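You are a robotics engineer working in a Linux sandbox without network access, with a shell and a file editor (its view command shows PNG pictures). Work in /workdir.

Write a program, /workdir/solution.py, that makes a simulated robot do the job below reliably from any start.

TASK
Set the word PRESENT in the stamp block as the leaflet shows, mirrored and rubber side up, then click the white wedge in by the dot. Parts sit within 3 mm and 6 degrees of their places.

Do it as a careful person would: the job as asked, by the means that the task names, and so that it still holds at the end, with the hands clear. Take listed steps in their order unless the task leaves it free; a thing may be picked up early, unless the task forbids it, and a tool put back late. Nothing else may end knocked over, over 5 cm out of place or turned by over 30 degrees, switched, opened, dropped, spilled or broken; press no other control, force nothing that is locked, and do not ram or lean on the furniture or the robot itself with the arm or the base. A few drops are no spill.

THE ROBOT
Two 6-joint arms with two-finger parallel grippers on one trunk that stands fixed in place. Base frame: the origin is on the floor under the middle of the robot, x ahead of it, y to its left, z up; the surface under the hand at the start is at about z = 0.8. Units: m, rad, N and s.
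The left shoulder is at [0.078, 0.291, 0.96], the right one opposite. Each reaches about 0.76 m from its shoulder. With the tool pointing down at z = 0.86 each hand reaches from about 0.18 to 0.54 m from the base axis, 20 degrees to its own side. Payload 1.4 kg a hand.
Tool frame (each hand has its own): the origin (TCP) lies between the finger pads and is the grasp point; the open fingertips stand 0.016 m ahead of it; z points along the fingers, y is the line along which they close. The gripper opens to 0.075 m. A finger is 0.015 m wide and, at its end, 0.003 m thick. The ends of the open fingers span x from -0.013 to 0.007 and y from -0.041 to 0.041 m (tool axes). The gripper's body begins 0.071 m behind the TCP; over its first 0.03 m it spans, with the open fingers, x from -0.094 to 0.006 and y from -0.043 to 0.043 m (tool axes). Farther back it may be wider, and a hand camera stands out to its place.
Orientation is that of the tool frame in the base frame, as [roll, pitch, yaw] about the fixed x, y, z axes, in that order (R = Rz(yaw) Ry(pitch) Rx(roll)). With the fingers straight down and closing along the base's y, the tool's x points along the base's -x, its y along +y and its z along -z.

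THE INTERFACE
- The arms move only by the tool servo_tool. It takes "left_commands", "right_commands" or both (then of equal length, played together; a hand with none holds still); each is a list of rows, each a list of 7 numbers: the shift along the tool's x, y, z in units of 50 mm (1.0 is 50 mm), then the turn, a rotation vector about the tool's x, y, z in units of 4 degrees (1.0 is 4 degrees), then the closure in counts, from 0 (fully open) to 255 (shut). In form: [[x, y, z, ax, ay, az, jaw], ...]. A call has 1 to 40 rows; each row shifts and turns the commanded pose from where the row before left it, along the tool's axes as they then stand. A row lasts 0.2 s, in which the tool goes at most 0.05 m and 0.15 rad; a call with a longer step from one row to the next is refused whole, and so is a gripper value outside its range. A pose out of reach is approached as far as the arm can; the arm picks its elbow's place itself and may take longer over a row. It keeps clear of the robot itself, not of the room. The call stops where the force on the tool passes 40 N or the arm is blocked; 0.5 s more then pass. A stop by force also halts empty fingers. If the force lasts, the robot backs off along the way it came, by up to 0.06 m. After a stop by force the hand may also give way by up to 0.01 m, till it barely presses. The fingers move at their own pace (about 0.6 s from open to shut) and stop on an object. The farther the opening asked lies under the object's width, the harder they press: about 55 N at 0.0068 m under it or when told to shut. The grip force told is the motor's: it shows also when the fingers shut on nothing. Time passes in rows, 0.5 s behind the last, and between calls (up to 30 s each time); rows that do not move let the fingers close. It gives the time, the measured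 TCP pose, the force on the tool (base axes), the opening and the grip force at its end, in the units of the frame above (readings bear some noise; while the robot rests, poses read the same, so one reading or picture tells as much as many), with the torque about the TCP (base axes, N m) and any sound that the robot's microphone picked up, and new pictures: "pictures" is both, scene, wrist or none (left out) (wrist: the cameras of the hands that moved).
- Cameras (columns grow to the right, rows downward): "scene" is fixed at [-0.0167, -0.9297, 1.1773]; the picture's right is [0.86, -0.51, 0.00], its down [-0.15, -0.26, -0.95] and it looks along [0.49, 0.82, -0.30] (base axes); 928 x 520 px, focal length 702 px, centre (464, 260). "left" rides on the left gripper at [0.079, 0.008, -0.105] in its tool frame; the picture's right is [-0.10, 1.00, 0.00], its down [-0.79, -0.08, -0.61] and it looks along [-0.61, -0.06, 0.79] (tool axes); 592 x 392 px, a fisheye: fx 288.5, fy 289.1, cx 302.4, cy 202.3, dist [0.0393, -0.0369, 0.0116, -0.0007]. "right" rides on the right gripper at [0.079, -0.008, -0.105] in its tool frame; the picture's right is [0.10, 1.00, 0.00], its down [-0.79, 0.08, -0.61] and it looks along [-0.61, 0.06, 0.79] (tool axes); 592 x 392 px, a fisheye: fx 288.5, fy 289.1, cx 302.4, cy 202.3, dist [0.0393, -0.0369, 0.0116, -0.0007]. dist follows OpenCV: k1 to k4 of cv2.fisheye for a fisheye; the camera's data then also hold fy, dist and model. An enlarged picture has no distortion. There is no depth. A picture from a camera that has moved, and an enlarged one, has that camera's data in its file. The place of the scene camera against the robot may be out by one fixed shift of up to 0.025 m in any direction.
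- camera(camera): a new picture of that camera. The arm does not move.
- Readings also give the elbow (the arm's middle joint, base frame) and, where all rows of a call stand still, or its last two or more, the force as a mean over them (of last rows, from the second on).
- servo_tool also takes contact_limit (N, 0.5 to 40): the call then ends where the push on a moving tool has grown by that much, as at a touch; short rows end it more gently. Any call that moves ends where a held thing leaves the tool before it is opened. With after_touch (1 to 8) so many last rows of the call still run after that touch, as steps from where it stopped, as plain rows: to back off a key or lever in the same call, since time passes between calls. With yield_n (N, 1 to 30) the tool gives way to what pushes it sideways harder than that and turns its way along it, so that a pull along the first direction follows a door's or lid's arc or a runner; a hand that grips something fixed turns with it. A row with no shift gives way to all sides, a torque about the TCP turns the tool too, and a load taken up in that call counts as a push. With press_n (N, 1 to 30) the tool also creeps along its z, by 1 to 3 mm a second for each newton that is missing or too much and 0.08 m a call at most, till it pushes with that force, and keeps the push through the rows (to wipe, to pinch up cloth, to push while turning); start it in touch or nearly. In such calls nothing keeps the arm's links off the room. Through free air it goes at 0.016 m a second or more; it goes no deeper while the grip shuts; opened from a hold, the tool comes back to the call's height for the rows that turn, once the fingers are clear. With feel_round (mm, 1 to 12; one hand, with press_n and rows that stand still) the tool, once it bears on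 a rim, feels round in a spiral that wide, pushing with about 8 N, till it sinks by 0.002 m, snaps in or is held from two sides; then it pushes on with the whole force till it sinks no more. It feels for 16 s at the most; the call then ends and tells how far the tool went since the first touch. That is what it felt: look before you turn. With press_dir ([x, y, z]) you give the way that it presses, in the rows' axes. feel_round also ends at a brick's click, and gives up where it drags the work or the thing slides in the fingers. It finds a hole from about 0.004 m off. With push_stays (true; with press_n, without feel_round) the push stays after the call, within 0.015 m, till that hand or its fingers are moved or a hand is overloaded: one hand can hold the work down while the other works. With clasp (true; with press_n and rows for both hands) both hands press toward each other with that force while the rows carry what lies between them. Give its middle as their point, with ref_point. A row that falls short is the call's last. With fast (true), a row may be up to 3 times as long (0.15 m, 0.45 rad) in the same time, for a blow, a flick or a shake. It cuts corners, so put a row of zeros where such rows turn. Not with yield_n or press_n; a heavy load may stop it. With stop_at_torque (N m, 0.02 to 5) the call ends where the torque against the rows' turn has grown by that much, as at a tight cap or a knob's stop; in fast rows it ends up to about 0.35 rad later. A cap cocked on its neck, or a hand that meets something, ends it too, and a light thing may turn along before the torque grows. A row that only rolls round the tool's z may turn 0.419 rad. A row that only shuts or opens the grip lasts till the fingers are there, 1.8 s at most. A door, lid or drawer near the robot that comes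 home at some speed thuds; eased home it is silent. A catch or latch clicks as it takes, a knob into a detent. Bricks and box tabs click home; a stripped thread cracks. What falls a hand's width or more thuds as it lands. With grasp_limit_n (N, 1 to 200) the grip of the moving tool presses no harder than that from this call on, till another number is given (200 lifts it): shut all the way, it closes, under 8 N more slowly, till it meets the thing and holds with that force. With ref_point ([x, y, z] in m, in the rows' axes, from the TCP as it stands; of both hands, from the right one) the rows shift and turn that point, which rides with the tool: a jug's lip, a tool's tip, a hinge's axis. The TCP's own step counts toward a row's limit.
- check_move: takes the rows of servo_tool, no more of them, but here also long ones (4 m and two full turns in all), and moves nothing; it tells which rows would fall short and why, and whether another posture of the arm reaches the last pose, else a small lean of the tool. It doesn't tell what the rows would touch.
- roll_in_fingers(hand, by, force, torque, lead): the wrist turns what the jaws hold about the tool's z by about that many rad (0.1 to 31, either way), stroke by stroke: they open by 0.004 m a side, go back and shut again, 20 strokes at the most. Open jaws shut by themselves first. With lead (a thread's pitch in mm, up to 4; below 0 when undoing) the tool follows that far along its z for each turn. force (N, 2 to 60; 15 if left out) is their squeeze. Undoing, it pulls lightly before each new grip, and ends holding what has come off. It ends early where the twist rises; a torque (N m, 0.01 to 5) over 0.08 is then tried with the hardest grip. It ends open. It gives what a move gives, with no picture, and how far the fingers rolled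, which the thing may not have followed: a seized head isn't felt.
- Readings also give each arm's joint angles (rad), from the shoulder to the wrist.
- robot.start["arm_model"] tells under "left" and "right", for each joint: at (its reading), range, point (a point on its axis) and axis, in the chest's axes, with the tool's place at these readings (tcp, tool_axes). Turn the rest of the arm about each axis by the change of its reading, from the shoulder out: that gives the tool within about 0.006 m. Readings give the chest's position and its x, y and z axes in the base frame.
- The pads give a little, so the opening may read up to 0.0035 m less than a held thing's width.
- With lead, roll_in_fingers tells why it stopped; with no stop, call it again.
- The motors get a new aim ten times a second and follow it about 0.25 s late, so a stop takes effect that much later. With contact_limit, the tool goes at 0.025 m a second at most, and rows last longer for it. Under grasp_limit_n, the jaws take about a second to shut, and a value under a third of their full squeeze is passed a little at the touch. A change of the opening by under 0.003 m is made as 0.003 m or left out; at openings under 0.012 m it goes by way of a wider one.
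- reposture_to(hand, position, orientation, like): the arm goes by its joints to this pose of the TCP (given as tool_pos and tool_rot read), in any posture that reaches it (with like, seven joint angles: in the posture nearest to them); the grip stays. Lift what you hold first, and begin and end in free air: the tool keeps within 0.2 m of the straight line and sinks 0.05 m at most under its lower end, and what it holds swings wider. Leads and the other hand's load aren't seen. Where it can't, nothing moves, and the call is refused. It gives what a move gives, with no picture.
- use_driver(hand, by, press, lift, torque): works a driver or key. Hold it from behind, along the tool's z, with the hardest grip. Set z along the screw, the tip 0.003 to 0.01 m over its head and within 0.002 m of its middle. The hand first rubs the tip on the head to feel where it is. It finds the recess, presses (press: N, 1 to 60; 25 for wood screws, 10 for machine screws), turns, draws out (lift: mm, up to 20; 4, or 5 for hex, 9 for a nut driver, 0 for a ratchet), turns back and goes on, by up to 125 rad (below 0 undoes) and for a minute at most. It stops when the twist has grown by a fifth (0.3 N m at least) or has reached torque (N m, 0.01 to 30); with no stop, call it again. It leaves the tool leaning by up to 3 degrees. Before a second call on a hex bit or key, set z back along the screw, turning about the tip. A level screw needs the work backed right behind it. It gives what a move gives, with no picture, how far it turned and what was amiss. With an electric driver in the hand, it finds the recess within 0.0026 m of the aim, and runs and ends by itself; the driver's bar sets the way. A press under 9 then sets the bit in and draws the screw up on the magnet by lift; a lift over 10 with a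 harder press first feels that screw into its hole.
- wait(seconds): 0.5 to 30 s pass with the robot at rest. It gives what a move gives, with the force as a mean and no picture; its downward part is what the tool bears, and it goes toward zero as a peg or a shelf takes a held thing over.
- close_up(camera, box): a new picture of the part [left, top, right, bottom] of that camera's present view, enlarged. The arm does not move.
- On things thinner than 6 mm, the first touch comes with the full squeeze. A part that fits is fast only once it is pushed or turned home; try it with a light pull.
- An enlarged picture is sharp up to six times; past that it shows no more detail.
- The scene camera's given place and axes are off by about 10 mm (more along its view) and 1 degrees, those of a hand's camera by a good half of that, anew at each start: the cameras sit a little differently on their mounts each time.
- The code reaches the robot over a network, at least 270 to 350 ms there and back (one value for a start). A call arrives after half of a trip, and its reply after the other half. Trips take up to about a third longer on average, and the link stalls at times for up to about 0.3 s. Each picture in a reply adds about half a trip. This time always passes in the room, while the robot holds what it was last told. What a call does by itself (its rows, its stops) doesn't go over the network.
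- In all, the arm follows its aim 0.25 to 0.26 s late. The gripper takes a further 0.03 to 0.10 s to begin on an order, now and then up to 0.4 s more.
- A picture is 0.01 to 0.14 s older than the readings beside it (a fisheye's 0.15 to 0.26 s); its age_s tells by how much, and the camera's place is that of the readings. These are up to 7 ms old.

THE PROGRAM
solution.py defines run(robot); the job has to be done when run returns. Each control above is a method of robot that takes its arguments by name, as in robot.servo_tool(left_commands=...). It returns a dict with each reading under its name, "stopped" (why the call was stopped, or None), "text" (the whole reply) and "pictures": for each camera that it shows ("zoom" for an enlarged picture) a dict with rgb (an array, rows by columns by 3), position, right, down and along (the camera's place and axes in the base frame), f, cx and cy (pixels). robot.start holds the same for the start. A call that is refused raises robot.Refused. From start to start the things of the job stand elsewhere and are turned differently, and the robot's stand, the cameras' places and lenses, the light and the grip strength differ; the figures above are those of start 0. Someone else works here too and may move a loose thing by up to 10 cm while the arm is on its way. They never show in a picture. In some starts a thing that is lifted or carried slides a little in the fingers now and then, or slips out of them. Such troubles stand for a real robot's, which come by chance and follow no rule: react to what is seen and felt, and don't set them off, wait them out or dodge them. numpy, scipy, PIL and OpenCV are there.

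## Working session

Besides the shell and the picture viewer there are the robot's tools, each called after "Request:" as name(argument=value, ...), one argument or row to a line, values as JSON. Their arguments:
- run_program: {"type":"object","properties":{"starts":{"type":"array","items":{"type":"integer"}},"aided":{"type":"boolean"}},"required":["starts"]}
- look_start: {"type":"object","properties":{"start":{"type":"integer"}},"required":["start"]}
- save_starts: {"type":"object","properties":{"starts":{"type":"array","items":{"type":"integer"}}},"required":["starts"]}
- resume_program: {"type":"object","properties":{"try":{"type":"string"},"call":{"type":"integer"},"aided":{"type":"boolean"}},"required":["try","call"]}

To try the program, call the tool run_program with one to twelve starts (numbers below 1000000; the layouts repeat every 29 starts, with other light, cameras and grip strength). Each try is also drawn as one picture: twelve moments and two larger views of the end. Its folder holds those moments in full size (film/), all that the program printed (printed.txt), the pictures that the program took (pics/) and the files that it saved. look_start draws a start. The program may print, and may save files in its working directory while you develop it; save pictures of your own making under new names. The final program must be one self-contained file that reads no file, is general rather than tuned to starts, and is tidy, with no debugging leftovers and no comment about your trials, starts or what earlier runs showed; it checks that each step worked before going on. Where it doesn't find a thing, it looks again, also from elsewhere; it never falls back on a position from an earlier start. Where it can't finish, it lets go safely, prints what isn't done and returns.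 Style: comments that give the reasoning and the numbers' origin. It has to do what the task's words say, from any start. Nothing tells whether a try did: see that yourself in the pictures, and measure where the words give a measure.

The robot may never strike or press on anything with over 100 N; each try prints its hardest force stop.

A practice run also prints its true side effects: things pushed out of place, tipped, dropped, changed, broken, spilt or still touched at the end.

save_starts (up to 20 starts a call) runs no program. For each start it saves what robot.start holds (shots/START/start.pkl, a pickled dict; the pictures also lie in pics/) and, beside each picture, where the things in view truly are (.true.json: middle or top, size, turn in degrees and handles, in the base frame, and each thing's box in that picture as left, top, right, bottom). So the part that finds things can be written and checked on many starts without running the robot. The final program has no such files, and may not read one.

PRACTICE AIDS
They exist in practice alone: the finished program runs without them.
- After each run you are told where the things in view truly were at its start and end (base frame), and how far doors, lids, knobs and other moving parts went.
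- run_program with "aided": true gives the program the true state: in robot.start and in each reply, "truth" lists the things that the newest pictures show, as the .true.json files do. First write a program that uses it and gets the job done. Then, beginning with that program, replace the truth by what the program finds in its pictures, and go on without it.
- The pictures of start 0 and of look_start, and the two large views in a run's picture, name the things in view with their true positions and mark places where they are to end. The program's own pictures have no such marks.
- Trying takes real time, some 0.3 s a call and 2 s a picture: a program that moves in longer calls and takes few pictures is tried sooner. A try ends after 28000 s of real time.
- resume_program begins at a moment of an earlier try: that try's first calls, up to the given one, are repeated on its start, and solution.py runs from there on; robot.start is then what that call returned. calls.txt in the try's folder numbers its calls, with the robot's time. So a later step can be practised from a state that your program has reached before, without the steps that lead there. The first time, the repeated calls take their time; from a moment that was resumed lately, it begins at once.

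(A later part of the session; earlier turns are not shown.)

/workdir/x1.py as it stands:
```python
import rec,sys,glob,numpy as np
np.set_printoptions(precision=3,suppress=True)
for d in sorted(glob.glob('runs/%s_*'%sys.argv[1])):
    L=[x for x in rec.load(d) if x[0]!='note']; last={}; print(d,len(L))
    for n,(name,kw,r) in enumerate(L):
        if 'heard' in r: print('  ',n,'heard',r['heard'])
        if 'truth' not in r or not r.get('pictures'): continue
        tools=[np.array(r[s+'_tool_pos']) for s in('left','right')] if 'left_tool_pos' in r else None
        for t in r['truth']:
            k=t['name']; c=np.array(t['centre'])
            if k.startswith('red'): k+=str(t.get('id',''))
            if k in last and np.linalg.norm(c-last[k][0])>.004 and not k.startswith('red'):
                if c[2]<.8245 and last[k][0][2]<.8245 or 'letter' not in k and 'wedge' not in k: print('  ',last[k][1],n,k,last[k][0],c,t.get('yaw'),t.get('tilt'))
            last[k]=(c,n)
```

Request:
run_program(
  starts=[320,321,325,326,327,330,336,340,342,345,319,338],
  aided=true,
)

```text
start 320: the program ran to its end; ended at 583 s after 360 calls; force stops 0; side effects: none; picture: runs/026_start320/film.png
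truly, at the start (base frame, m): orange letter stamp middle [0.451, -0.181, 0.821], turned -172.0 degrees; blue letter stamp middle [0.578, -0.277, 0.821], turned -116.0 degrees; red letter stamp middle [0.385, -0.104, 0.821], turned -167.0 degrees; green letter stamp middle [0.35, -0.328, 0.812], turned 126.0 degrees; red letter stamp middle [0.507, 0.122, 0.821], turned -78.0 degrees; yellow letter stamp middle [0.435, -0.005, 0.821], turned 60.0 degrees; teal letter stamp middle [0.455, 0.038, 0.821], turned -82.0 degrees; locking wedge middle [0.597, -0.205, 0.81], turned -2.0 degrees; stamp leaflet middle [0.484, -0.567, 0.933], turned -92.0 degrees; purple letter stamp middle [0.415, 0.13, 0.821], turned -78.0 degrees; gesso jar lid middle [0.638, 0.152, 0.807], turned -90.0 degrees; pink letter stamp middle [0.413, -0.06, 0.821], turned -95.0 degrees
truly, at the end (base frame, m): orange letter stamp middle [0.506, 0.0, 0.835], turned -90.0 degrees; blue letter stamp middle [0.506, -0.019, 0.835], turned -90.0 degrees; red letter stamp middle [0.505, -0.038, 0.835], turned -90.0 degrees; green letter stamp middle [0.505, -0.053, 0.835], turned -90.0 degrees; red letter stamp middle [0.505, -0.069, 0.835], turned -90.0 degrees; yellow letter stamp middle [0.505, -0.086, 0.835], turned -90.0 degrees; teal letter stamp middle [0.505, -0.104, 0.835], turned -90.0 degrees; locking wedge middle [0.505, -0.121, 0.833], turned 90.0 degrees; purple letter stamp middle [0.415, 0.13, 0.821], turned -78.0 degrees; stamp leaflet middle [0.484, -0.567, 0.933], turned -92.0 degrees; pink letter stamp middle [0.413, -0.06, 0.821], turned -95.0 degrees; type board middle [0.475, -0.06, 0.808], turned -90.0 degrees; stamp block middle [0.505, -0.06, 0.821], turned -90.0 degrees
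truly, parts that move: journal cover turns from 0 (shut) to 180 (open) degrees: 180 at the start, 180 to 180 on the way, 180 at the end
[360 583]   follow [ -7. -11.  11.  -9.  -3. -12.] [  5. -12.  11.  -8.  -4.   6.] True True
real 1115 s, cpu 90 s, 395 MB

start 321: the program ran to its end; ended at 788 s after 480 calls; force stops 0; side effects: none; picture: runs/026_start321/film.png
truly, at the start (base frame, m): orange letter stamp middle [0.468, -0.229, 0.821], turned -62.0 degrees; blue letter stamp middle [0.46, -0.318, 0.811], turned -10.0 degrees; red letter stamp middle [0.423, -0.094, 0.821], turned -72.0 degrees; green letter stamp middle [0.378, -0.303, 0.812], turned -28.0 degrees; red letter stamp middle [0.488, 0.14, 0.821], turned -19.0 degrees; yellow letter stamp middle [0.431, -0.014, 0.821], turned -49.0 degrees; teal letter stamp middle [0.452, 0.075, 0.821], turned 31.0 degrees; locking wedge middle [0.589, -0.206, 0.813], turned -2.0 degrees; stamp leaflet middle [0.5, -0.55, 0.933], turned -89.0 degrees; purple letter stamp middle [0.415, 0.13, 0.821], turned -78.0 degrees; pink letter stamp middle [0.413, -0.06, 0.821], turned -95.0 degrees; gesso jar lid middle [0.638, 0.152, 0.807], turned -90.0 degrees
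truly, at the end (base frame, m): orange letter stamp middle [0.506, 0.0, 0.835], turned -90.0 degrees; blue letter stamp middle [0.506, -0.019, 0.835], turned -90.0 degrees; red letter stamp middle [0.505, -0.038, 0.835], turned -90.0 degrees; green letter stamp middle [0.506, -0.053, 0.835], turned -90.0 degrees; red letter stamp middle [0.505, -0.069, 0.835], turned -90.0 degrees; yellow letter stamp middle [0.506, -0.086, 0.835], turned -90.0 degrees; teal letter stamp middle [0.506, -0.104, 0.835], turned -90.0 degrees; locking wedge middle [0.505, -0.121, 0.833], turned -89.0 degrees; purple letter stamp middle [0.415, 0.13, 0.821], turned -78.0 degrees; stamp leaflet middle [0.5, -0.55, 0.933], turned -89.0 degrees; pink letter stamp middle [0.413, -0.06, 0.821], turned -95.0 degrees; type board middle [0.475, -0.06, 0.808], turned -90.0 degrees; stamp block middle [0.505, -0.06, 0.821], turned -90.0 degrees
truly, parts that move: journal cover turns from 0 (shut) to 180 (open) degrees: 180 at the start, 180 to 180 on the way, 180 at the end
[480 788]   follow [-12.  -6.   1.   3.  -2.  -6.] [ 2. -6. -2. -0. -4.  6.] True True
real 1397 s, cpu 131 s, 380 MB

start 325: the program ran to its end; ended at 771 s after 442 calls; force stops 0; side effects: none; picture: runs/026_start325/film.png
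truly, at the start (base frame, m): orange letter stamp middle [0.498, -0.18, 0.821], turned 68.0 degrees; blue letter stamp middle [0.613, -0.271, 0.821], turned -151.0 degrees; red letter stamp middle [0.424, -0.1, 0.821], turned 136.0 degrees; green letter stamp middle [0.423, -0.284, 0.821], turned 75.0 degrees; red letter stamp middle [0.543, 0.138, 0.821], turned 57.0 degrees; yellow letter stamp middle [0.47, 0.001, 0.821], turned -130.0 degrees; teal letter stamp middle [0.507, 0.099, 0.821], turned 152.0 degrees; locking wedge middle [0.572, -0.212, 0.816], turned -32.0 degrees; stamp leaflet middle [0.501, -0.543, 0.933], turned -95.0 degrees; purple letter stamp middle [0.465, 0.13, 0.821], turned -78.0 degrees; pink letter stamp middle [0.463, -0.06, 0.821], turned -95.0 degrees; type board middle [0.525, -0.06, 0.808], turned -90.0 degrees; stamp block middle [0.555, -0.06, 0.821], turned -90.0 degrees
truly, at the end (base frame, m): orange letter stamp middle [0.556, 0.0, 0.835], turned -90.0 degrees; blue letter stamp middle [0.556, -0.019, 0.835], turned -90.0 degrees; red letter stamp middle [0.556, -0.038, 0.835], turned -90.0 degrees; green letter stamp middle [0.555, -0.053, 0.835], turned -90.0 degrees; red letter stamp middle [0.555, -0.069, 0.835], turned -90.0 degrees; yellow letter stamp middle [0.555, -0.086, 0.835], turned -90.0 degrees; teal letter stamp middle [0.555, -0.104, 0.835], turned -90.0 degrees; locking wedge middle [0.555, -0.121, 0.833], turned -90.0 degrees; stamp leaflet middle [0.501, -0.543, 0.933], turned -95.0 degrees; purple letter stamp middle [0.465, 0.13, 0.821], turned -78.0 degrees; pink letter stamp middle [0.463, -0.06, 0.821], turned -95.0 degrees; type board middle [0.525, -0.06, 0.808], turned -90.0 degrees
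[442 771]   follow [-3.  3.  4. -7. -1.  2.] [-1. -8.  1.  2. -0. -0.] True True
real 1319 s, cpu 110 s, 365 MB

start 326: the program ran to its end; ended at 686 s after 401 calls; force stops 0; side effects: none; picture: runs/026_start326/film.png
truly, at the start (base frame, m): orange letter stamp middle [0.497, -0.273, 0.821], turned -112.0 degrees; blue letter stamp middle [0.532, -0.362, 0.81], turned -102.0 degrees; red letter stamp middle [0.456, -0.158, 0.821], turned -51.0 degrees; green letter stamp middle [0.393, -0.319, 0.811], turned -78.0 degrees; red letter stamp middle [0.543, 0.135, 0.812], turned -16.0 degrees; yellow letter stamp middle [0.432, -0.016, 0.821], turned -171.0 degrees; teal letter stamp middle [0.505, 0.023, 0.821], turned 72.0 degrees; locking wedge middle [0.644, -0.26, 0.809], turned 12.0 degrees; stamp leaflet middle [0.512, -0.629, 0.933], turned -90.0 degrees; purple letter stamp middle [0.465, 0.08, 0.821], turned -78.0 degrees
truly, at the end (base frame, m): orange letter stamp middle [0.556, -0.05, 0.835], turned -90.0 degrees; blue letter stamp middle [0.556, -0.069, 0.835], turned -90.0 degrees; red letter stamp middle [0.555, -0.088, 0.835], turned -90.0 degrees; green letter stamp middle [0.555, -0.103, 0.835], turned -90.0 degrees; red letter stamp middle [0.555, -0.119, 0.835], turned -90.0 degrees; yellow letter stamp middle [0.555, -0.136, 0.835], turned -90.0 degrees; teal letter stamp middle [0.555, -0.154, 0.835], turned -90.0 degrees; locking wedge middle [0.555, -0.171, 0.833], turned -90.0 degrees; pink letter stamp middle [0.463, -0.11, 0.821], turned -95.0 degrees; purple letter stamp middle [0.465, 0.08, 0.821], turned -78.0 degrees; type board middle [0.525, -0.11, 0.808], turned -90.0 degrees; stamp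 leaflet middle [0.512, -0.629, 0.933], turned -90.0 degrees; stamp block middle [0.555, -0.11, 0.821], turned -90.0 degrees
truly, parts that move: journal cover turns from 0 (shut) to 180 (open) degrees: 180 at the start, 180 to 180 on the way, 180 at the end
[401 686]   follow [-2. -9.  4. -6.  6. -5.] [-1. -4.  3. -1.  3.  1.] True True
real 1224 s, cpu 113 s, 381 MB

start 327: the program ran to its end; ended at 684 s after 406 calls; force stops 0; side effects: none; picture: runs/026_start327/film.png
truly, at the start (base frame, m): orange letter stamp middle [0.43, -0.134, 0.821], turned 126.0 degrees; blue letter stamp middle [0.489, -0.228, 0.821], turned -143.0 degrees; red letter stamp middle [0.321, -0.091, 0.821], turned 102.0 degrees; green letter stamp middle [0.316, -0.261, 0.807], turned 18.0 degrees; red letter stamp middle [0.476, 0.201, 0.821], turned -21.0 degrees; yellow letter stamp middle [0.34, 0.047, 0.821], turned 71.0 degrees; teal letter stamp middle [0.386, 0.073, 0.821], turned -115.0 degrees; locking wedge middle [0.539, -0.124, 0.812], turned -14.0 degrees; stamp leaflet middle [0.464, -0.519, 0.933], turned -90.0 degrees; purple letter stamp middle [0.365, 0.18, 0.821], turned -78.0 degrees; pink letter stamp middle [0.363, -0.01, 0.821], turned -95.0 degrees; type board middle [0.425, -0.01, 0.808], turned -90.0 degrees; stamp block middle [0.455, -0.01, 0.821], turned -90.0 degrees; gesso jar lid middle [0.588, 0.202, 0.807], turned -90.0 degrees; round brush middle [0.39, -0.785, 0.804], turned 95.0 degrees; crumpled paper towel middle [0.632, -0.509, 0.818], its own corners [[0.614, -0.477, 0.804], [0.605, -0.525, 0.809], [0.67, -0.519, 0.804], [0.673, -0.49, 0.824]], 41% lying open
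truly, at the end (base frame, m): orange letter stamp middle [0.455, 0.05, 0.835], turned -90.0 degrees; blue letter stamp middle [0.455, 0.031, 0.835], turned -90.0 degrees; red letter stamp middle [0.455, 0.012, 0.835], turned -90.0 degrees; green letter stamp middle [0.455, -0.003, 0.835], turned -90.0 degrees; red letter stamp middle [0.455, -0.019, 0.835], turned -90.0 degrees; yellow letter stamp middle [0.455, -0.036, 0.835], turned -90.0 degrees; teal letter stamp middle [0.455, -0.054, 0.835], turned -90.0 degrees; locking wedge middle [0.455, -0.071, 0.833], turned -90.0 degrees; purple letter stamp middle [0.365, 0.18, 0.821], turned -78.0 degrees; stamp leaflet middle [0.464, -0.519, 0.933], turned -90.0 degrees; pink letter stamp middle [0.363, -0.01, 0.821], turned -95.0 degrees; type board middle [0.425, -0.01, 0.808], turned -90.0 degrees; felt pen middle [0.609, -0.273, 0.806], turned -6.0 degrees; gesso jar lid middle [0.588, 0.202, 0.807], turned -90.0 degrees; stamp block middle [0.455, -0.009, 0.821], turned -90.0 degrees
truly, parts that move: journal cover turns from 0 (shut) to 180 (open) degrees: 180 at the start, 180 to 180 on the way, 180 at the end
[406 684]   follow [ -2. -13.   2.   5.  -1.   4.] [-4. -1.  1. -5. -1. -2.] True True
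real 1252 s, cpu 109 s, 386 MB

start 330: the program ran to its end; ended at 785 s after 450 calls; force stops 0; side effects: none; picture: runs/026_start330/film.png
truly, at the start (base frame, m): orange letter stamp middle [0.455, -0.167, 0.821], turned -113.0 degrees; blue letter stamp middle [0.513, -0.222, 0.821], turned -153.0 degrees; red letter stamp middle [0.437, -0.1, 0.821], turned 59.0 degrees; green letter stamp middle [0.379, -0.216, 0.821], turned 38.0 degrees; red letter stamp middle [0.519, 0.145, 0.821], turned -151.0 degrees; yellow letter stamp middle [0.382, 0.063, 0.821], turned -177.0 degrees; teal letter stamp middle [0.47, 0.125, 0.821], turned -97.0 degrees; locking wedge middle [0.613, -0.213, 0.807], turned -29.0 degrees; stamp leaflet middle [0.444, -0.486, 0.933], turned -95.0 degrees; purple letter stamp middle [0.415, 0.18, 0.821], turned -78.0 degrees; pink letter stamp middle [0.413, -0.01, 0.821], turned -95.0 degrees; type board middle [0.475, -0.01, 0.808], turned -90.0 degrees; stamp block middle [0.505, -0.01, 0.821], turned -90.0 degrees; round brush middle [0.44, -0.785, 0.804], turned 95.0 degrees
truly, at the end (base frame, m): orange letter stamp middle [0.506, 0.05, 0.835], turned -90.0 degrees; blue letter stamp middle [0.506, 0.031, 0.835], turned -90.0 degrees; red letter stamp middle [0.505, 0.012, 0.835], turned -90.0 degrees; green letter stamp middle [0.506, -0.003, 0.835], turned -90.0 degrees; red letter stamp middle [0.506, -0.019, 0.835], turned -90.0 degrees; yellow letter stamp middle [0.505, -0.036, 0.835], turned -90.0 degrees; teal letter stamp middle [0.505, -0.054, 0.835], turned -90.0 degrees; locking wedge middle [0.505, -0.071, 0.833], turned 90.0 degrees; stamp leaflet middle [0.444, -0.486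, 0.933], turned -95.0 degrees; purple letter stamp middle [0.415, 0.18, 0.821], turned -78.0 degrees; pink letter stamp middle [0.413, -0.01, 0.821], turned -95.0 degrees
[450 785]   follow [ -2. -16.   6.  -7.   2.  -0.] [ 3. -4. -7.  5. -2.  2.] True True
real 1356 s, cpu 118 s, 402 MB

start 336: the program ran to its end; ended at 646 s after 378 calls; force stops 0; side effects: none; picture: runs/026_start336/film.png
truly, at the start (base frame, m): orange letter stamp middle [0.475, -0.175, 0.821], turned 140.0 degrees; blue letter stamp middle [0.595, -0.265, 0.816], turned 139.0 degrees; red letter stamp middle [0.381, -0.119, 0.821], turned -56.0 degrees; green letter stamp middle [0.453, -0.303, 0.812], turned 88.0 degrees; red letter stamp middle [0.491, 0.129, 0.821], turned -100.0 degrees; yellow letter stamp middle [0.357, 0.054, 0.812], turned 160.0 degrees; teal letter stamp middle [0.47, 0.075, 0.821], turned -97.0 degrees; locking wedge middle [0.589, -0.225, 0.812], turned -1.0 degrees; purple letter stamp middle [0.415, 0.13, 0.821], turned -78.0 degrees; stamp leaflet middle [0.505, -0.544, 0.933], turned -93.0 degrees; gesso jar lid middle [0.638, 0.152, 0.807], turned -90.0 degrees; pink letter stamp middle [0.413, -0.06, 0.821], turned -95.0 degrees
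truly, at the end (base frame, m): orange letter stamp middle [0.504, 0.001, 0.835], turned -90.0 degrees; blue letter stamp middle [0.505, -0.019, 0.835], turned -90.0 degrees; red letter stamp middle [0.505, -0.037, 0.835], turned -90.0 degrees; green letter stamp middle [0.505, -0.053, 0.835], turned -90.0 degrees; red letter stamp middle [0.504, -0.068, 0.835], turned -90.0 degrees; yellow letter stamp middle [0.505, -0.086, 0.835], turned -90.0 degrees; teal letter stamp middle [0.504, -0.104, 0.835], turned -90.0 degrees; locking wedge middle [0.504, -0.121, 0.833], turned 89.0 degrees; purple letter stamp middle [0.415, 0.13, 0.821], turned -78.0 degrees; stamp leaflet middle [0.505, -0.544, 0.933], turned -93.0 degrees; pink letter stamp middle [0.413, -0.06, 0.821], turned -95.0 degrees; type board middle [0.475, -0.06, 0.808], turned -90.0 degrees; stamp block middle [0.505, -0.059, 0.821], turned -90.0 degrees
truly, parts that move: journal cover turns from 0 (shut) to 180 (open) degrees: 180 at the start, 180 to 180 on the way, 180 at the end
[378 646]   follow [ 3. -9.  1. -4.  1.  2.] [ -1.  -8.  11. -13.   1.  -2.] True True
real 1191 s, cpu 108 s, 395 MB

start 340: the program ran to its end; ended at 655 s after 389 calls; force stops 0; side effects: none; picture: runs/026_start340/film.png
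truly, at the start (base frame, m): orange letter stamp middle [0.382, -0.089, 0.821], turned -169.0 degrees; blue letter stamp middle [0.504, -0.214, 0.821], turned 119.0 degrees; red letter stamp middle [0.299, -0.05, 0.808], turned -170.0 degrees; green letter stamp middle [0.344, -0.215, 0.821], turned -2.0 degrees; red letter stamp middle [0.459, 0.218, 0.821], turned -64.0 degrees; yellow letter stamp middle [0.339, 0.08, 0.821], turned -141.0 degrees; teal letter stamp middle [0.419, 0.114, 0.821], turned -26.0 degrees; locking wedge middle [0.538, -0.139, 0.812], turned 6.0 degrees; felt pen middle [0.609, -0.273, 0.806], turned -6.0 degrees; felt pen cap middle [0.616, -0.22, 0.806], turned -6.0 degrees; bottom masking tape strip middle [0.709, -0.283, 0.81], its own corners [[0.697, -0.191, 0.81], [0.699, -0.375, 0.81], [0.722, -0.375, 0.81], [0.719, -0.191, 0.81]], 100% lying open; purple letter stamp middle [0.365, 0.18, 0.821], turned -78.0 degrees; stamp leaflet middle [0.402, -0.501, 0.933], turned -81.0 degrees; crumpled paper towel middle [0.633, -0.509, 0.818], its own corners [[0.614, -0.477, 0.804], [0.605, -0.525, 0.809], [0.67, -0.519, 0.804], [0.673, -0.489, 0.824]], 41% lying open; pink letter stamp middle [0.363, -0.01, 0.821], turned -95.0 degrees; stamp block middle [0.455, -0.01, 0.821], turned -90.0 degrees
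truly, at the end (base frame, m): orange letter stamp middle [0.455, 0.05, 0.835], turned -90.0 degrees; blue letter stamp middle [0.455, 0.031, 0.835], turned -90.0 degrees; red letter stamp middle [0.455, 0.012, 0.835], turned -90.0 degrees; green letter stamp middle [0.455, -0.003, 0.835], turned -90.0 degrees; red letter stamp middle [0.455, -0.019, 0.835], turned -90.0 degrees; yellow letter stamp middle [0.455, -0.036, 0.835], turned -90.0 degrees; teal letter stamp middle [0.455, -0.054, 0.835], turned -90.0 degrees; locking wedge middle [0.455, -0.071, 0.833], turned 91.0 degrees; stamp leaflet middle [0.402, -0.501, 0.933], turned -81.0 degrees; purple letter stamp middle [0.365, 0.18, 0.821], turned -78.0 degrees; pink letter stamp middle [0.363, -0.01, 0.821], turned -95.0 degrees; type board middle [0.425, -0.01, 0.808], turned -90.0 degrees; felt pen middle [0.609, -0.273, 0.806], turned -6.0 degrees; stamp block middle [0.455, -0.009, 0.821], turned -90.0 degrees; gesso jar lid middle [0.588, 0.202, 0.807], turned -90.0 degrees
[389 655]   follow [ -5. -10.  -7.   6.   5.  -8.] [ -0.   4. -12.   6.   1.   1.] True True
real 1169 s, cpu 102 s, 399 MB

start 342: the program ran to its end; ended at 901 s after 490 calls; force stops 0; side effects: none; picture: runs/026_start342/film.png
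truly, at the start (base frame, m): orange letter stamp middle [0.509, -0.204, 0.821], turned 40.0 degrees; blue letter stamp middle [0.538, -0.252, 0.821], turned -155.0 degrees; red letter stamp middle [0.464, -0.118, 0.821], turned 123.0 degrees; green letter stamp middle [0.43, -0.238, 0.821], turned -8.0 degrees; red letter stamp middle [0.607, 0.133, 0.821], turned -89.0 degrees; yellow letter stamp middle [0.445, -0.023, 0.821], turned 102.0 degrees; teal letter stamp middle [0.511, 0.109, 0.821], turned -136.0 degrees; locking wedge middle [0.561, -0.207, 0.816], turned 175.0 degrees; purple letter stamp middle [0.465, 0.13, 0.821], turned -78.0 degrees; stamp leaflet middle [0.532, -0.548, 0.933], turned -91.0 degrees; pink letter stamp middle [0.463, -0.06, 0.821], turned -95.0 degrees; type board middle [0.525, -0.06, 0.808], turned -90.0 degrees
truly, at the end (base frame, m): orange letter stamp middle [0.555, 0.0, 0.835], turned -90.0 degrees; blue letter stamp middle [0.555, -0.019, 0.835], turned 90.0 degrees; red letter stamp middle [0.555, -0.038, 0.835], turned -90.0 degrees; green letter stamp middle [0.555, -0.053, 0.835], turned -90.0 degrees; red letter stamp middle [0.555, -0.069, 0.835], turned -90.0 degrees; yellow letter stamp middle [0.555, -0.086, 0.835], turned -90.0 degrees; teal letter stamp middle [0.555, -0.104, 0.835], turned -90.0 degrees; locking wedge middle [0.555, -0.121, 0.833], turned -90.0 degrees; purple letter stamp middle [0.465, 0.13, 0.821], turned -78.0 degrees; stamp leaflet middle [0.532, -0.548, 0.933], turned -91.0 degrees; pink letter stamp middle [0.463, -0.06, 0.821], turned -95.0 degrees
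[490 901]   follow [-3. -8. -2. -0.  1. -1.] [ -4.  -9.  11. -11.  -0.  -1.] True True
real 1476 s, cpu 115 s, 365 MB

start 345: the program ran to its end; ended at 708 s after 410 calls; force stops 0; side effects: none; picture: runs/026_start345/film.png
truly, at the start (base frame, m): orange letter stamp middle [0.509, -0.097, 0.821], turned 80.0 degrees; blue letter stamp middle [0.548, -0.147, 0.821], turned 151.0 degrees; red letter stamp middle [0.453, 0.002, 0.821], turned -122.0 degrees; green letter stamp middle [0.443, -0.149, 0.821], turned -150.0 degrees; red letter stamp middle [0.557, 0.248, 0.821], turned -17.0 degrees; yellow letter stamp middle [0.428, 0.087, 0.821], turned -156.0 degrees; teal letter stamp middle [0.526, 0.18, 0.821], turned 15.0 degrees; locking wedge middle [0.593, -0.016, 0.811], turned 12.0 degrees; stamp leaflet middle [0.478, -0.44, 0.933], turned -84.0 degrees; purple letter stamp middle [0.415, 0.23, 0.821], turned -78.0 degrees; pink letter stamp middle [0.413, 0.04, 0.821], turned -95.0 degrees; type board middle [0.475, 0.04, 0.808], turned -90.0 degrees; stamp block middle [0.505, 0.04, 0.821], turned -90.0 degrees; felt pen middle [0.659, -0.223, 0.806], turned -6.0 degrees; felt pen cap middle [0.666, -0.17, 0.806], turned -6.0 degrees; crumpled paper towel middle [0.683, -0.459, 0.818], its own corners [[0.664, -0.427, 0.804], [0.655, -0.475, 0.809], [0.72, -0.469, 0.804], [0.723, -0.439, 0.824]], 41% lying open
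truly, at the end (base frame, m): orange letter stamp middle [0.505, 0.1, 0.835], turned -90.0 degrees; blue letter stamp middle [0.505, 0.081, 0.835], turned -90.0 degrees; red letter stamp middle [0.506, 0.062, 0.835], turned -90.0 degrees; green letter stamp middle [0.505, 0.047, 0.835], turned -90.0 degrees; red letter stamp middle [0.505, 0.031, 0.835], turned -90.0 degrees; yellow letter stamp middle [0.505, 0.014, 0.835], turned -90.0 degrees; teal letter stamp middle [0.505, -0.004, 0.835], turned -90.0 degrees; locking wedge middle [0.505, -0.021, 0.833], turned -90.0 degrees; purple letter stamp middle [0.415, 0.23, 0.821], turned -78.0 degrees; stamp leaflet middle [0.478, -0.44, 0.933], turned -84.0 degrees; pink letter stamp middle [0.413, 0.04, 0.821], turned -95.0 degrees; type board middle [0.475, 0.04, 0.808], turned -90.0 degrees; stamp block middle [0.505, 0.04, 0.821], turned -90.0 degrees
[410 707]   follow [ -3. -14.   3.  -4.   4.  -5.] [ 2. -8.  8. -9.  2.  2.] True True
real 1229 s, cpu 103 s, 398 MB

start 319: the program ran to its end; ended at 1804 s after 1153 calls; force stops 0; side effects: none; picture: runs/026_start319/film.png
truly, at the start (base frame, m): orange letter stamp middle [0.482, -0.13, 0.821], turned 176.0 degrees; blue letter stamp middle [0.534, -0.204, 0.816], turned 43.0 degrees; red letter stamp middle [0.408, -0.021, 0.821], turned 11.0 degrees; green letter stamp middle [0.41, -0.218, 0.811], turned 17.0 degrees; red letter stamp middle [0.563, 0.217, 0.821], turned 88.0 degrees; yellow letter stamp middle [0.422, 0.089, 0.821], turned -71.0 degrees; teal letter stamp middle [0.47, 0.175, 0.821], turned -97.0 degrees; stamp leaflet middle [0.48, -0.461, 0.933], turned -98.0 degrees; purple letter stamp middle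 [0.415, 0.23, 0.821], turned -78.0 degrees; pink letter stamp middle [0.413, 0.04, 0.821], turned -95.0 degrees; type board middle [0.475, 0.04, 0.808], turned -90.0 degrees; stamp block middle [0.505, 0.04, 0.821], turned -90.0 degrees; felt pen middle [0.659, -0.223, 0.806], turned -6.0 degrees; felt pen cap middle [0.666, -0.17, 0.806], turned -6.0 degrees; crumpled paper towel middle [0.683, -0.459, 0.818], its own corners [[0.664, -0.427, 0.804], [0.655, -0.475, 0.809], [0.72, -0.469, 0.804], [0.723, -0.439, 0.824]], 41% lying open; gesso jar lid middle [0.638, 0.252, 0.807], turned -90.0 degrees
truly, at the end (base frame, m): orange letter stamp middle [0.505, 0.1, 0.835], turned -90.0 degrees; blue letter stamp middle [0.504, 0.081, 0.835], turned 90.0 degrees; red letter stamp middle [0.505, 0.062, 0.835], turned -90.0 degrees; green letter stamp middle [0.505, 0.047, 0.835], turned -90.0 degrees; red letter stamp middle [0.505, 0.031, 0.835], turned -90.0 degrees; yellow letter stamp middle [0.505, 0.014, 0.835], turned -90.0 degrees; teal letter stamp middle [0.505, -0.004, 0.835], turned -90.0 degrees; locking wedge middle [0.505, -0.021, 0.833], turned -90.0 degrees; purple letter stamp middle [0.415, 0.23, 0.821], turned -78.0 degrees; stamp leaflet middle [0.479, -0.461, 0.933], turned -98.0 degrees; pink letter stamp middle [0.413, 0.04, 0.821], turned -95.0 degrees; type board middle [0.475, 0.04, 0.808], turned -90.0 degrees; stamp block middle [0.505, 0.04, 0.821], turned -90.0 degrees
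[1153 1804]   follow [ 4. -9. -2.  1.  0. -1.] [ -0.   3. -15.   9.  -1.   0.] True True
real 3276 s, cpu 480 s, 467 MB

start 338: the program ran to its end; ended at 752 s after 434 calls; force stops 0; side effects: none; picture: runs/026_start338/film.png
truly, at the start (base frame, m): orange letter stamp middle [0.435, -0.139, 0.821], turned 41.0 degrees; blue letter stamp middle [0.49, -0.261, 0.81], turned -31.0 degrees; red letter stamp middle [0.393, -0.086, 0.821], turned 12.0 degrees; green letter stamp middle [0.306, -0.238, 0.812], turned -13.0 degrees; red letter stamp middle [0.488, 0.202, 0.821], turned 111.0 degrees; yellow letter stamp middle [0.388, 0.031, 0.821], turned 171.0 degrees; teal letter stamp middle [0.437, 0.112, 0.821], turned -2.0 degrees; locking wedge middle [0.513, -0.15, 0.816], turned -139.0 degrees; purple letter stamp middle [0.365, 0.18, 0.821], turned -78.0 degrees; stamp leaflet middle [0.44, -0.519, 0.933], turned -93.0 degrees; pink letter stamp middle [0.363, -0.01, 0.821], turned -95.0 degrees; type board middle [0.425, -0.01, 0.808], turned -90.0 degrees; stamp block middle [0.455, -0.01, 0.821], turned -90.0 degrees; gesso jar lid middle [0.588, 0.202, 0.807], turned -90.0 degrees; gesso jar middle [0.638, 0.122, 0.843], turned -90.0 degrees; round brush middle [0.39, -0.785, 0.804], turned 95.0 degrees
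truly, at the end (base frame, m): orange letter stamp middle [0.454, 0.051, 0.835], turned -90.0 degrees; blue letter stamp middle [0.455, 0.031, 0.835], turned -90.0 degrees; red letter stamp middle [0.454, 0.013, 0.835], turned -90.0 degrees; green letter stamp middle [0.454, -0.003, 0.835], turned -90.0 degrees; red letter stamp middle [0.454, -0.018, 0.835], turned -90.0 degrees; yellow letter stamp middle [0.454, -0.036, 0.835], turned -90.0 degrees; teal letter stamp middle [0.454, -0.054, 0.835], turned -90.0 degrees; locking wedge middle [0.455, -0.07, 0.833], turned -90.0 degrees; purple letter stamp middle [0.365, 0.181, 0.821], turned -78.0 degrees; stamp leaflet middle [0.44, -0.519, 0.933], turned -93.0 degrees; pink letter stamp middle [0.363, -0.009, 0.821], turned -95.0 degrees; felt pen middle [0.609, -0.273, 0.806], turned -6.0 degrees; gesso jar lid middle [0.588, 0.202, 0.807], turned -90.0 degrees; type board middle [0.425, -0.009, 0.808], turned -90.0 degrees; stamp block middle [0.455, -0.009, 0.821], turned -90.0 degrees
truly, parts that move: journal cover turns from 0 (shut) to 180 (open) degrees: 180 at the start, 180 to 180 on the way, 180 at the end
[434 752]   follow [-1. -3. -6. -1. -3.  6.] [ 4. -1. -1. -1. -3.  2.] True True
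real 1325 s, cpu 122 s, 365 MB
```

```bash
cd /workdir && ls && wc -l src/*.py && grep -c . runs/026_start319/log.txt && grep "SETBACK\|RECOVER" runs/026_start*/log.txt | cut -c1-220
```

```text
__pycache__
a1.py
a2.py
a3.py
a4.py
a5.py
a6.py
a7.py
build.py
cases.py
collect.py
core.py
crop104.py
data.py
dbg
dev.py
devlog.py
e1.py
e2.py
ed.py
exp1.py
final_016.py
final_test.py
fits.pkl
g1.py
g2.py
g3.py
g4.py
g5.py
g6.py
g7.py
getpic.py
glare.txt
gp.py
k2.py
kin.py
lg.sh
lint.py
m1.png
m2.png
m3.png
mem.txt
mkfinal.py
mont.py
mounts.pkl
np_009_start4.pkl
np_009_start9.pkl
p104.py
pics
places_009_start4.pkl
places_009_start9.pkl
plot.py
r4.txt
r9.txt
rec.py
replay.py
rp.py
rp2.py
rp3.py
runs
shots
sol.py
sol_009.py
sol_010.py
sol_011.py
sol_012.py
sol_014.py
sol_015.py
sol_016.py
sol_017.py
sol_018.py
sol_024.py
sol_025.py
sol_026.py
solution.py
src
start0
state.py
stiff.pkl
t1.py
t10.py
t11.py
t2.py
t3.py
t4.py
t5.py
t6.py
t6b.py
t6b.txt
t7.py
t8.py
t9.py
tab.py
tops.pkl
u1.py
u2.py
u3.py
u4.py
u5.py
u6.py
u7.py
u8.py
u9.py
v1.py
v104.pkl
v2.py
v3.py
v4.py
vis.py
w1.py
w10.py
w11.py
w12.py
w13.py
w14.py
w15.py
w16.py
w17.py
w2.py
w20.py
w21.py
w22.py
w3.py
w4.py
w5.py
w6.py
w7.py
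w8.py
w9.py
wedge_ref.pkl
wedge_refh.pkl
wedges.pkl
wide.pkl
wl.py
x1.py
x2.py
x3.py
x4.py
x5.py
x6.py
x7.py
x8.py
x9.py
y1.py
y10.py
y11.py
y2.py
y3.py
y4.py
y5.py
y6.py
y7.py
y8.py
y9.py
z1.py
z2.py
z3.py
z4.py
z5.py
z6.py
   115 src/0_head.py
    75 src/1_arm.py
   167 src/2_things.py
   161 src/3_view.py
   291 src/4_find.py
   174 src/5_scene.py
    73 src/6_room.py
   315 src/7_hand.py
   220 src/8_plan.py
   707 src/9_job.py
  2298 total
980
runs/026_start319/log.txt:[128 226] SETBACK the right arm stopped: stopped in row 10 (right hand): the held thing left the tool; the commanded pose is now the measured one
runs/026_start319/log.txt:[385 677] SETBACK the left arm stopped: stopped in row 38 (left hand): the held thing left the tool; the commanded pose is now the measured one
runs/026_start321/log.txt:[130 230] SETBACK the N has come down on something
runs/026_start326/log.txt:[342 594] SETBACK the wedge is not as it was
runs/026_start336/log.txt:[275 479] SETBACK a pose is out of reach
runs/026_start342/log.txt:[60 122] SETBACK the T has come down on something
```

```bash
cd /workdir && cat lg.sh && python3 x1.py 026 2>&1 | tail -60 | cut -c1-200
```

```text
#!/bin/sh
# lg.sh RUN from to [extra grep -v pattern]
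awk -v a=$2 -v b=$3 '{n=substr($1,2)+0} n>=a&&n<=b' runs/$1/log.txt | grep -v -e settle -e "  place" -e "  follow" -e "head pan[^m]*$" -e "${4:-zzzz}" | cut -c1-170
runs/026_start319 1154
   554 557 teal letter stamp [0.47  0.175 0.821] [0.41  0.12  0.821] -94.0 0
   1141 heard snap
runs/026_start320 361
   348 heard snap
runs/026_start321 481
   465 heard snap
runs/026_start325 443
   430 heard snap
runs/026_start326 402
   389 heard snap
runs/026_start327 407
   394 heard snap
runs/026_start330 451
   304 307 teal letter stamp [0.47  0.125 0.821] [0.558 0.107 0.821] -82.0 0
   438 heard snap
runs/026_start336 379
   23 25 orange letter stamp [ 0.475 -0.175  0.821] [ 0.486 -0.231  0.821] 136.0 0
   366 heard snap
runs/026_start338 435
   422 heard snap
runs/026_start340 390
   20 22 orange letter stamp [ 0.382 -0.089  0.821] [ 0.382 -0.163  0.821] -159.0 0
   377 heard snap
runs/026_start342 491
   478 heard snap
runs/026_start345 411
   398 heard snap
```

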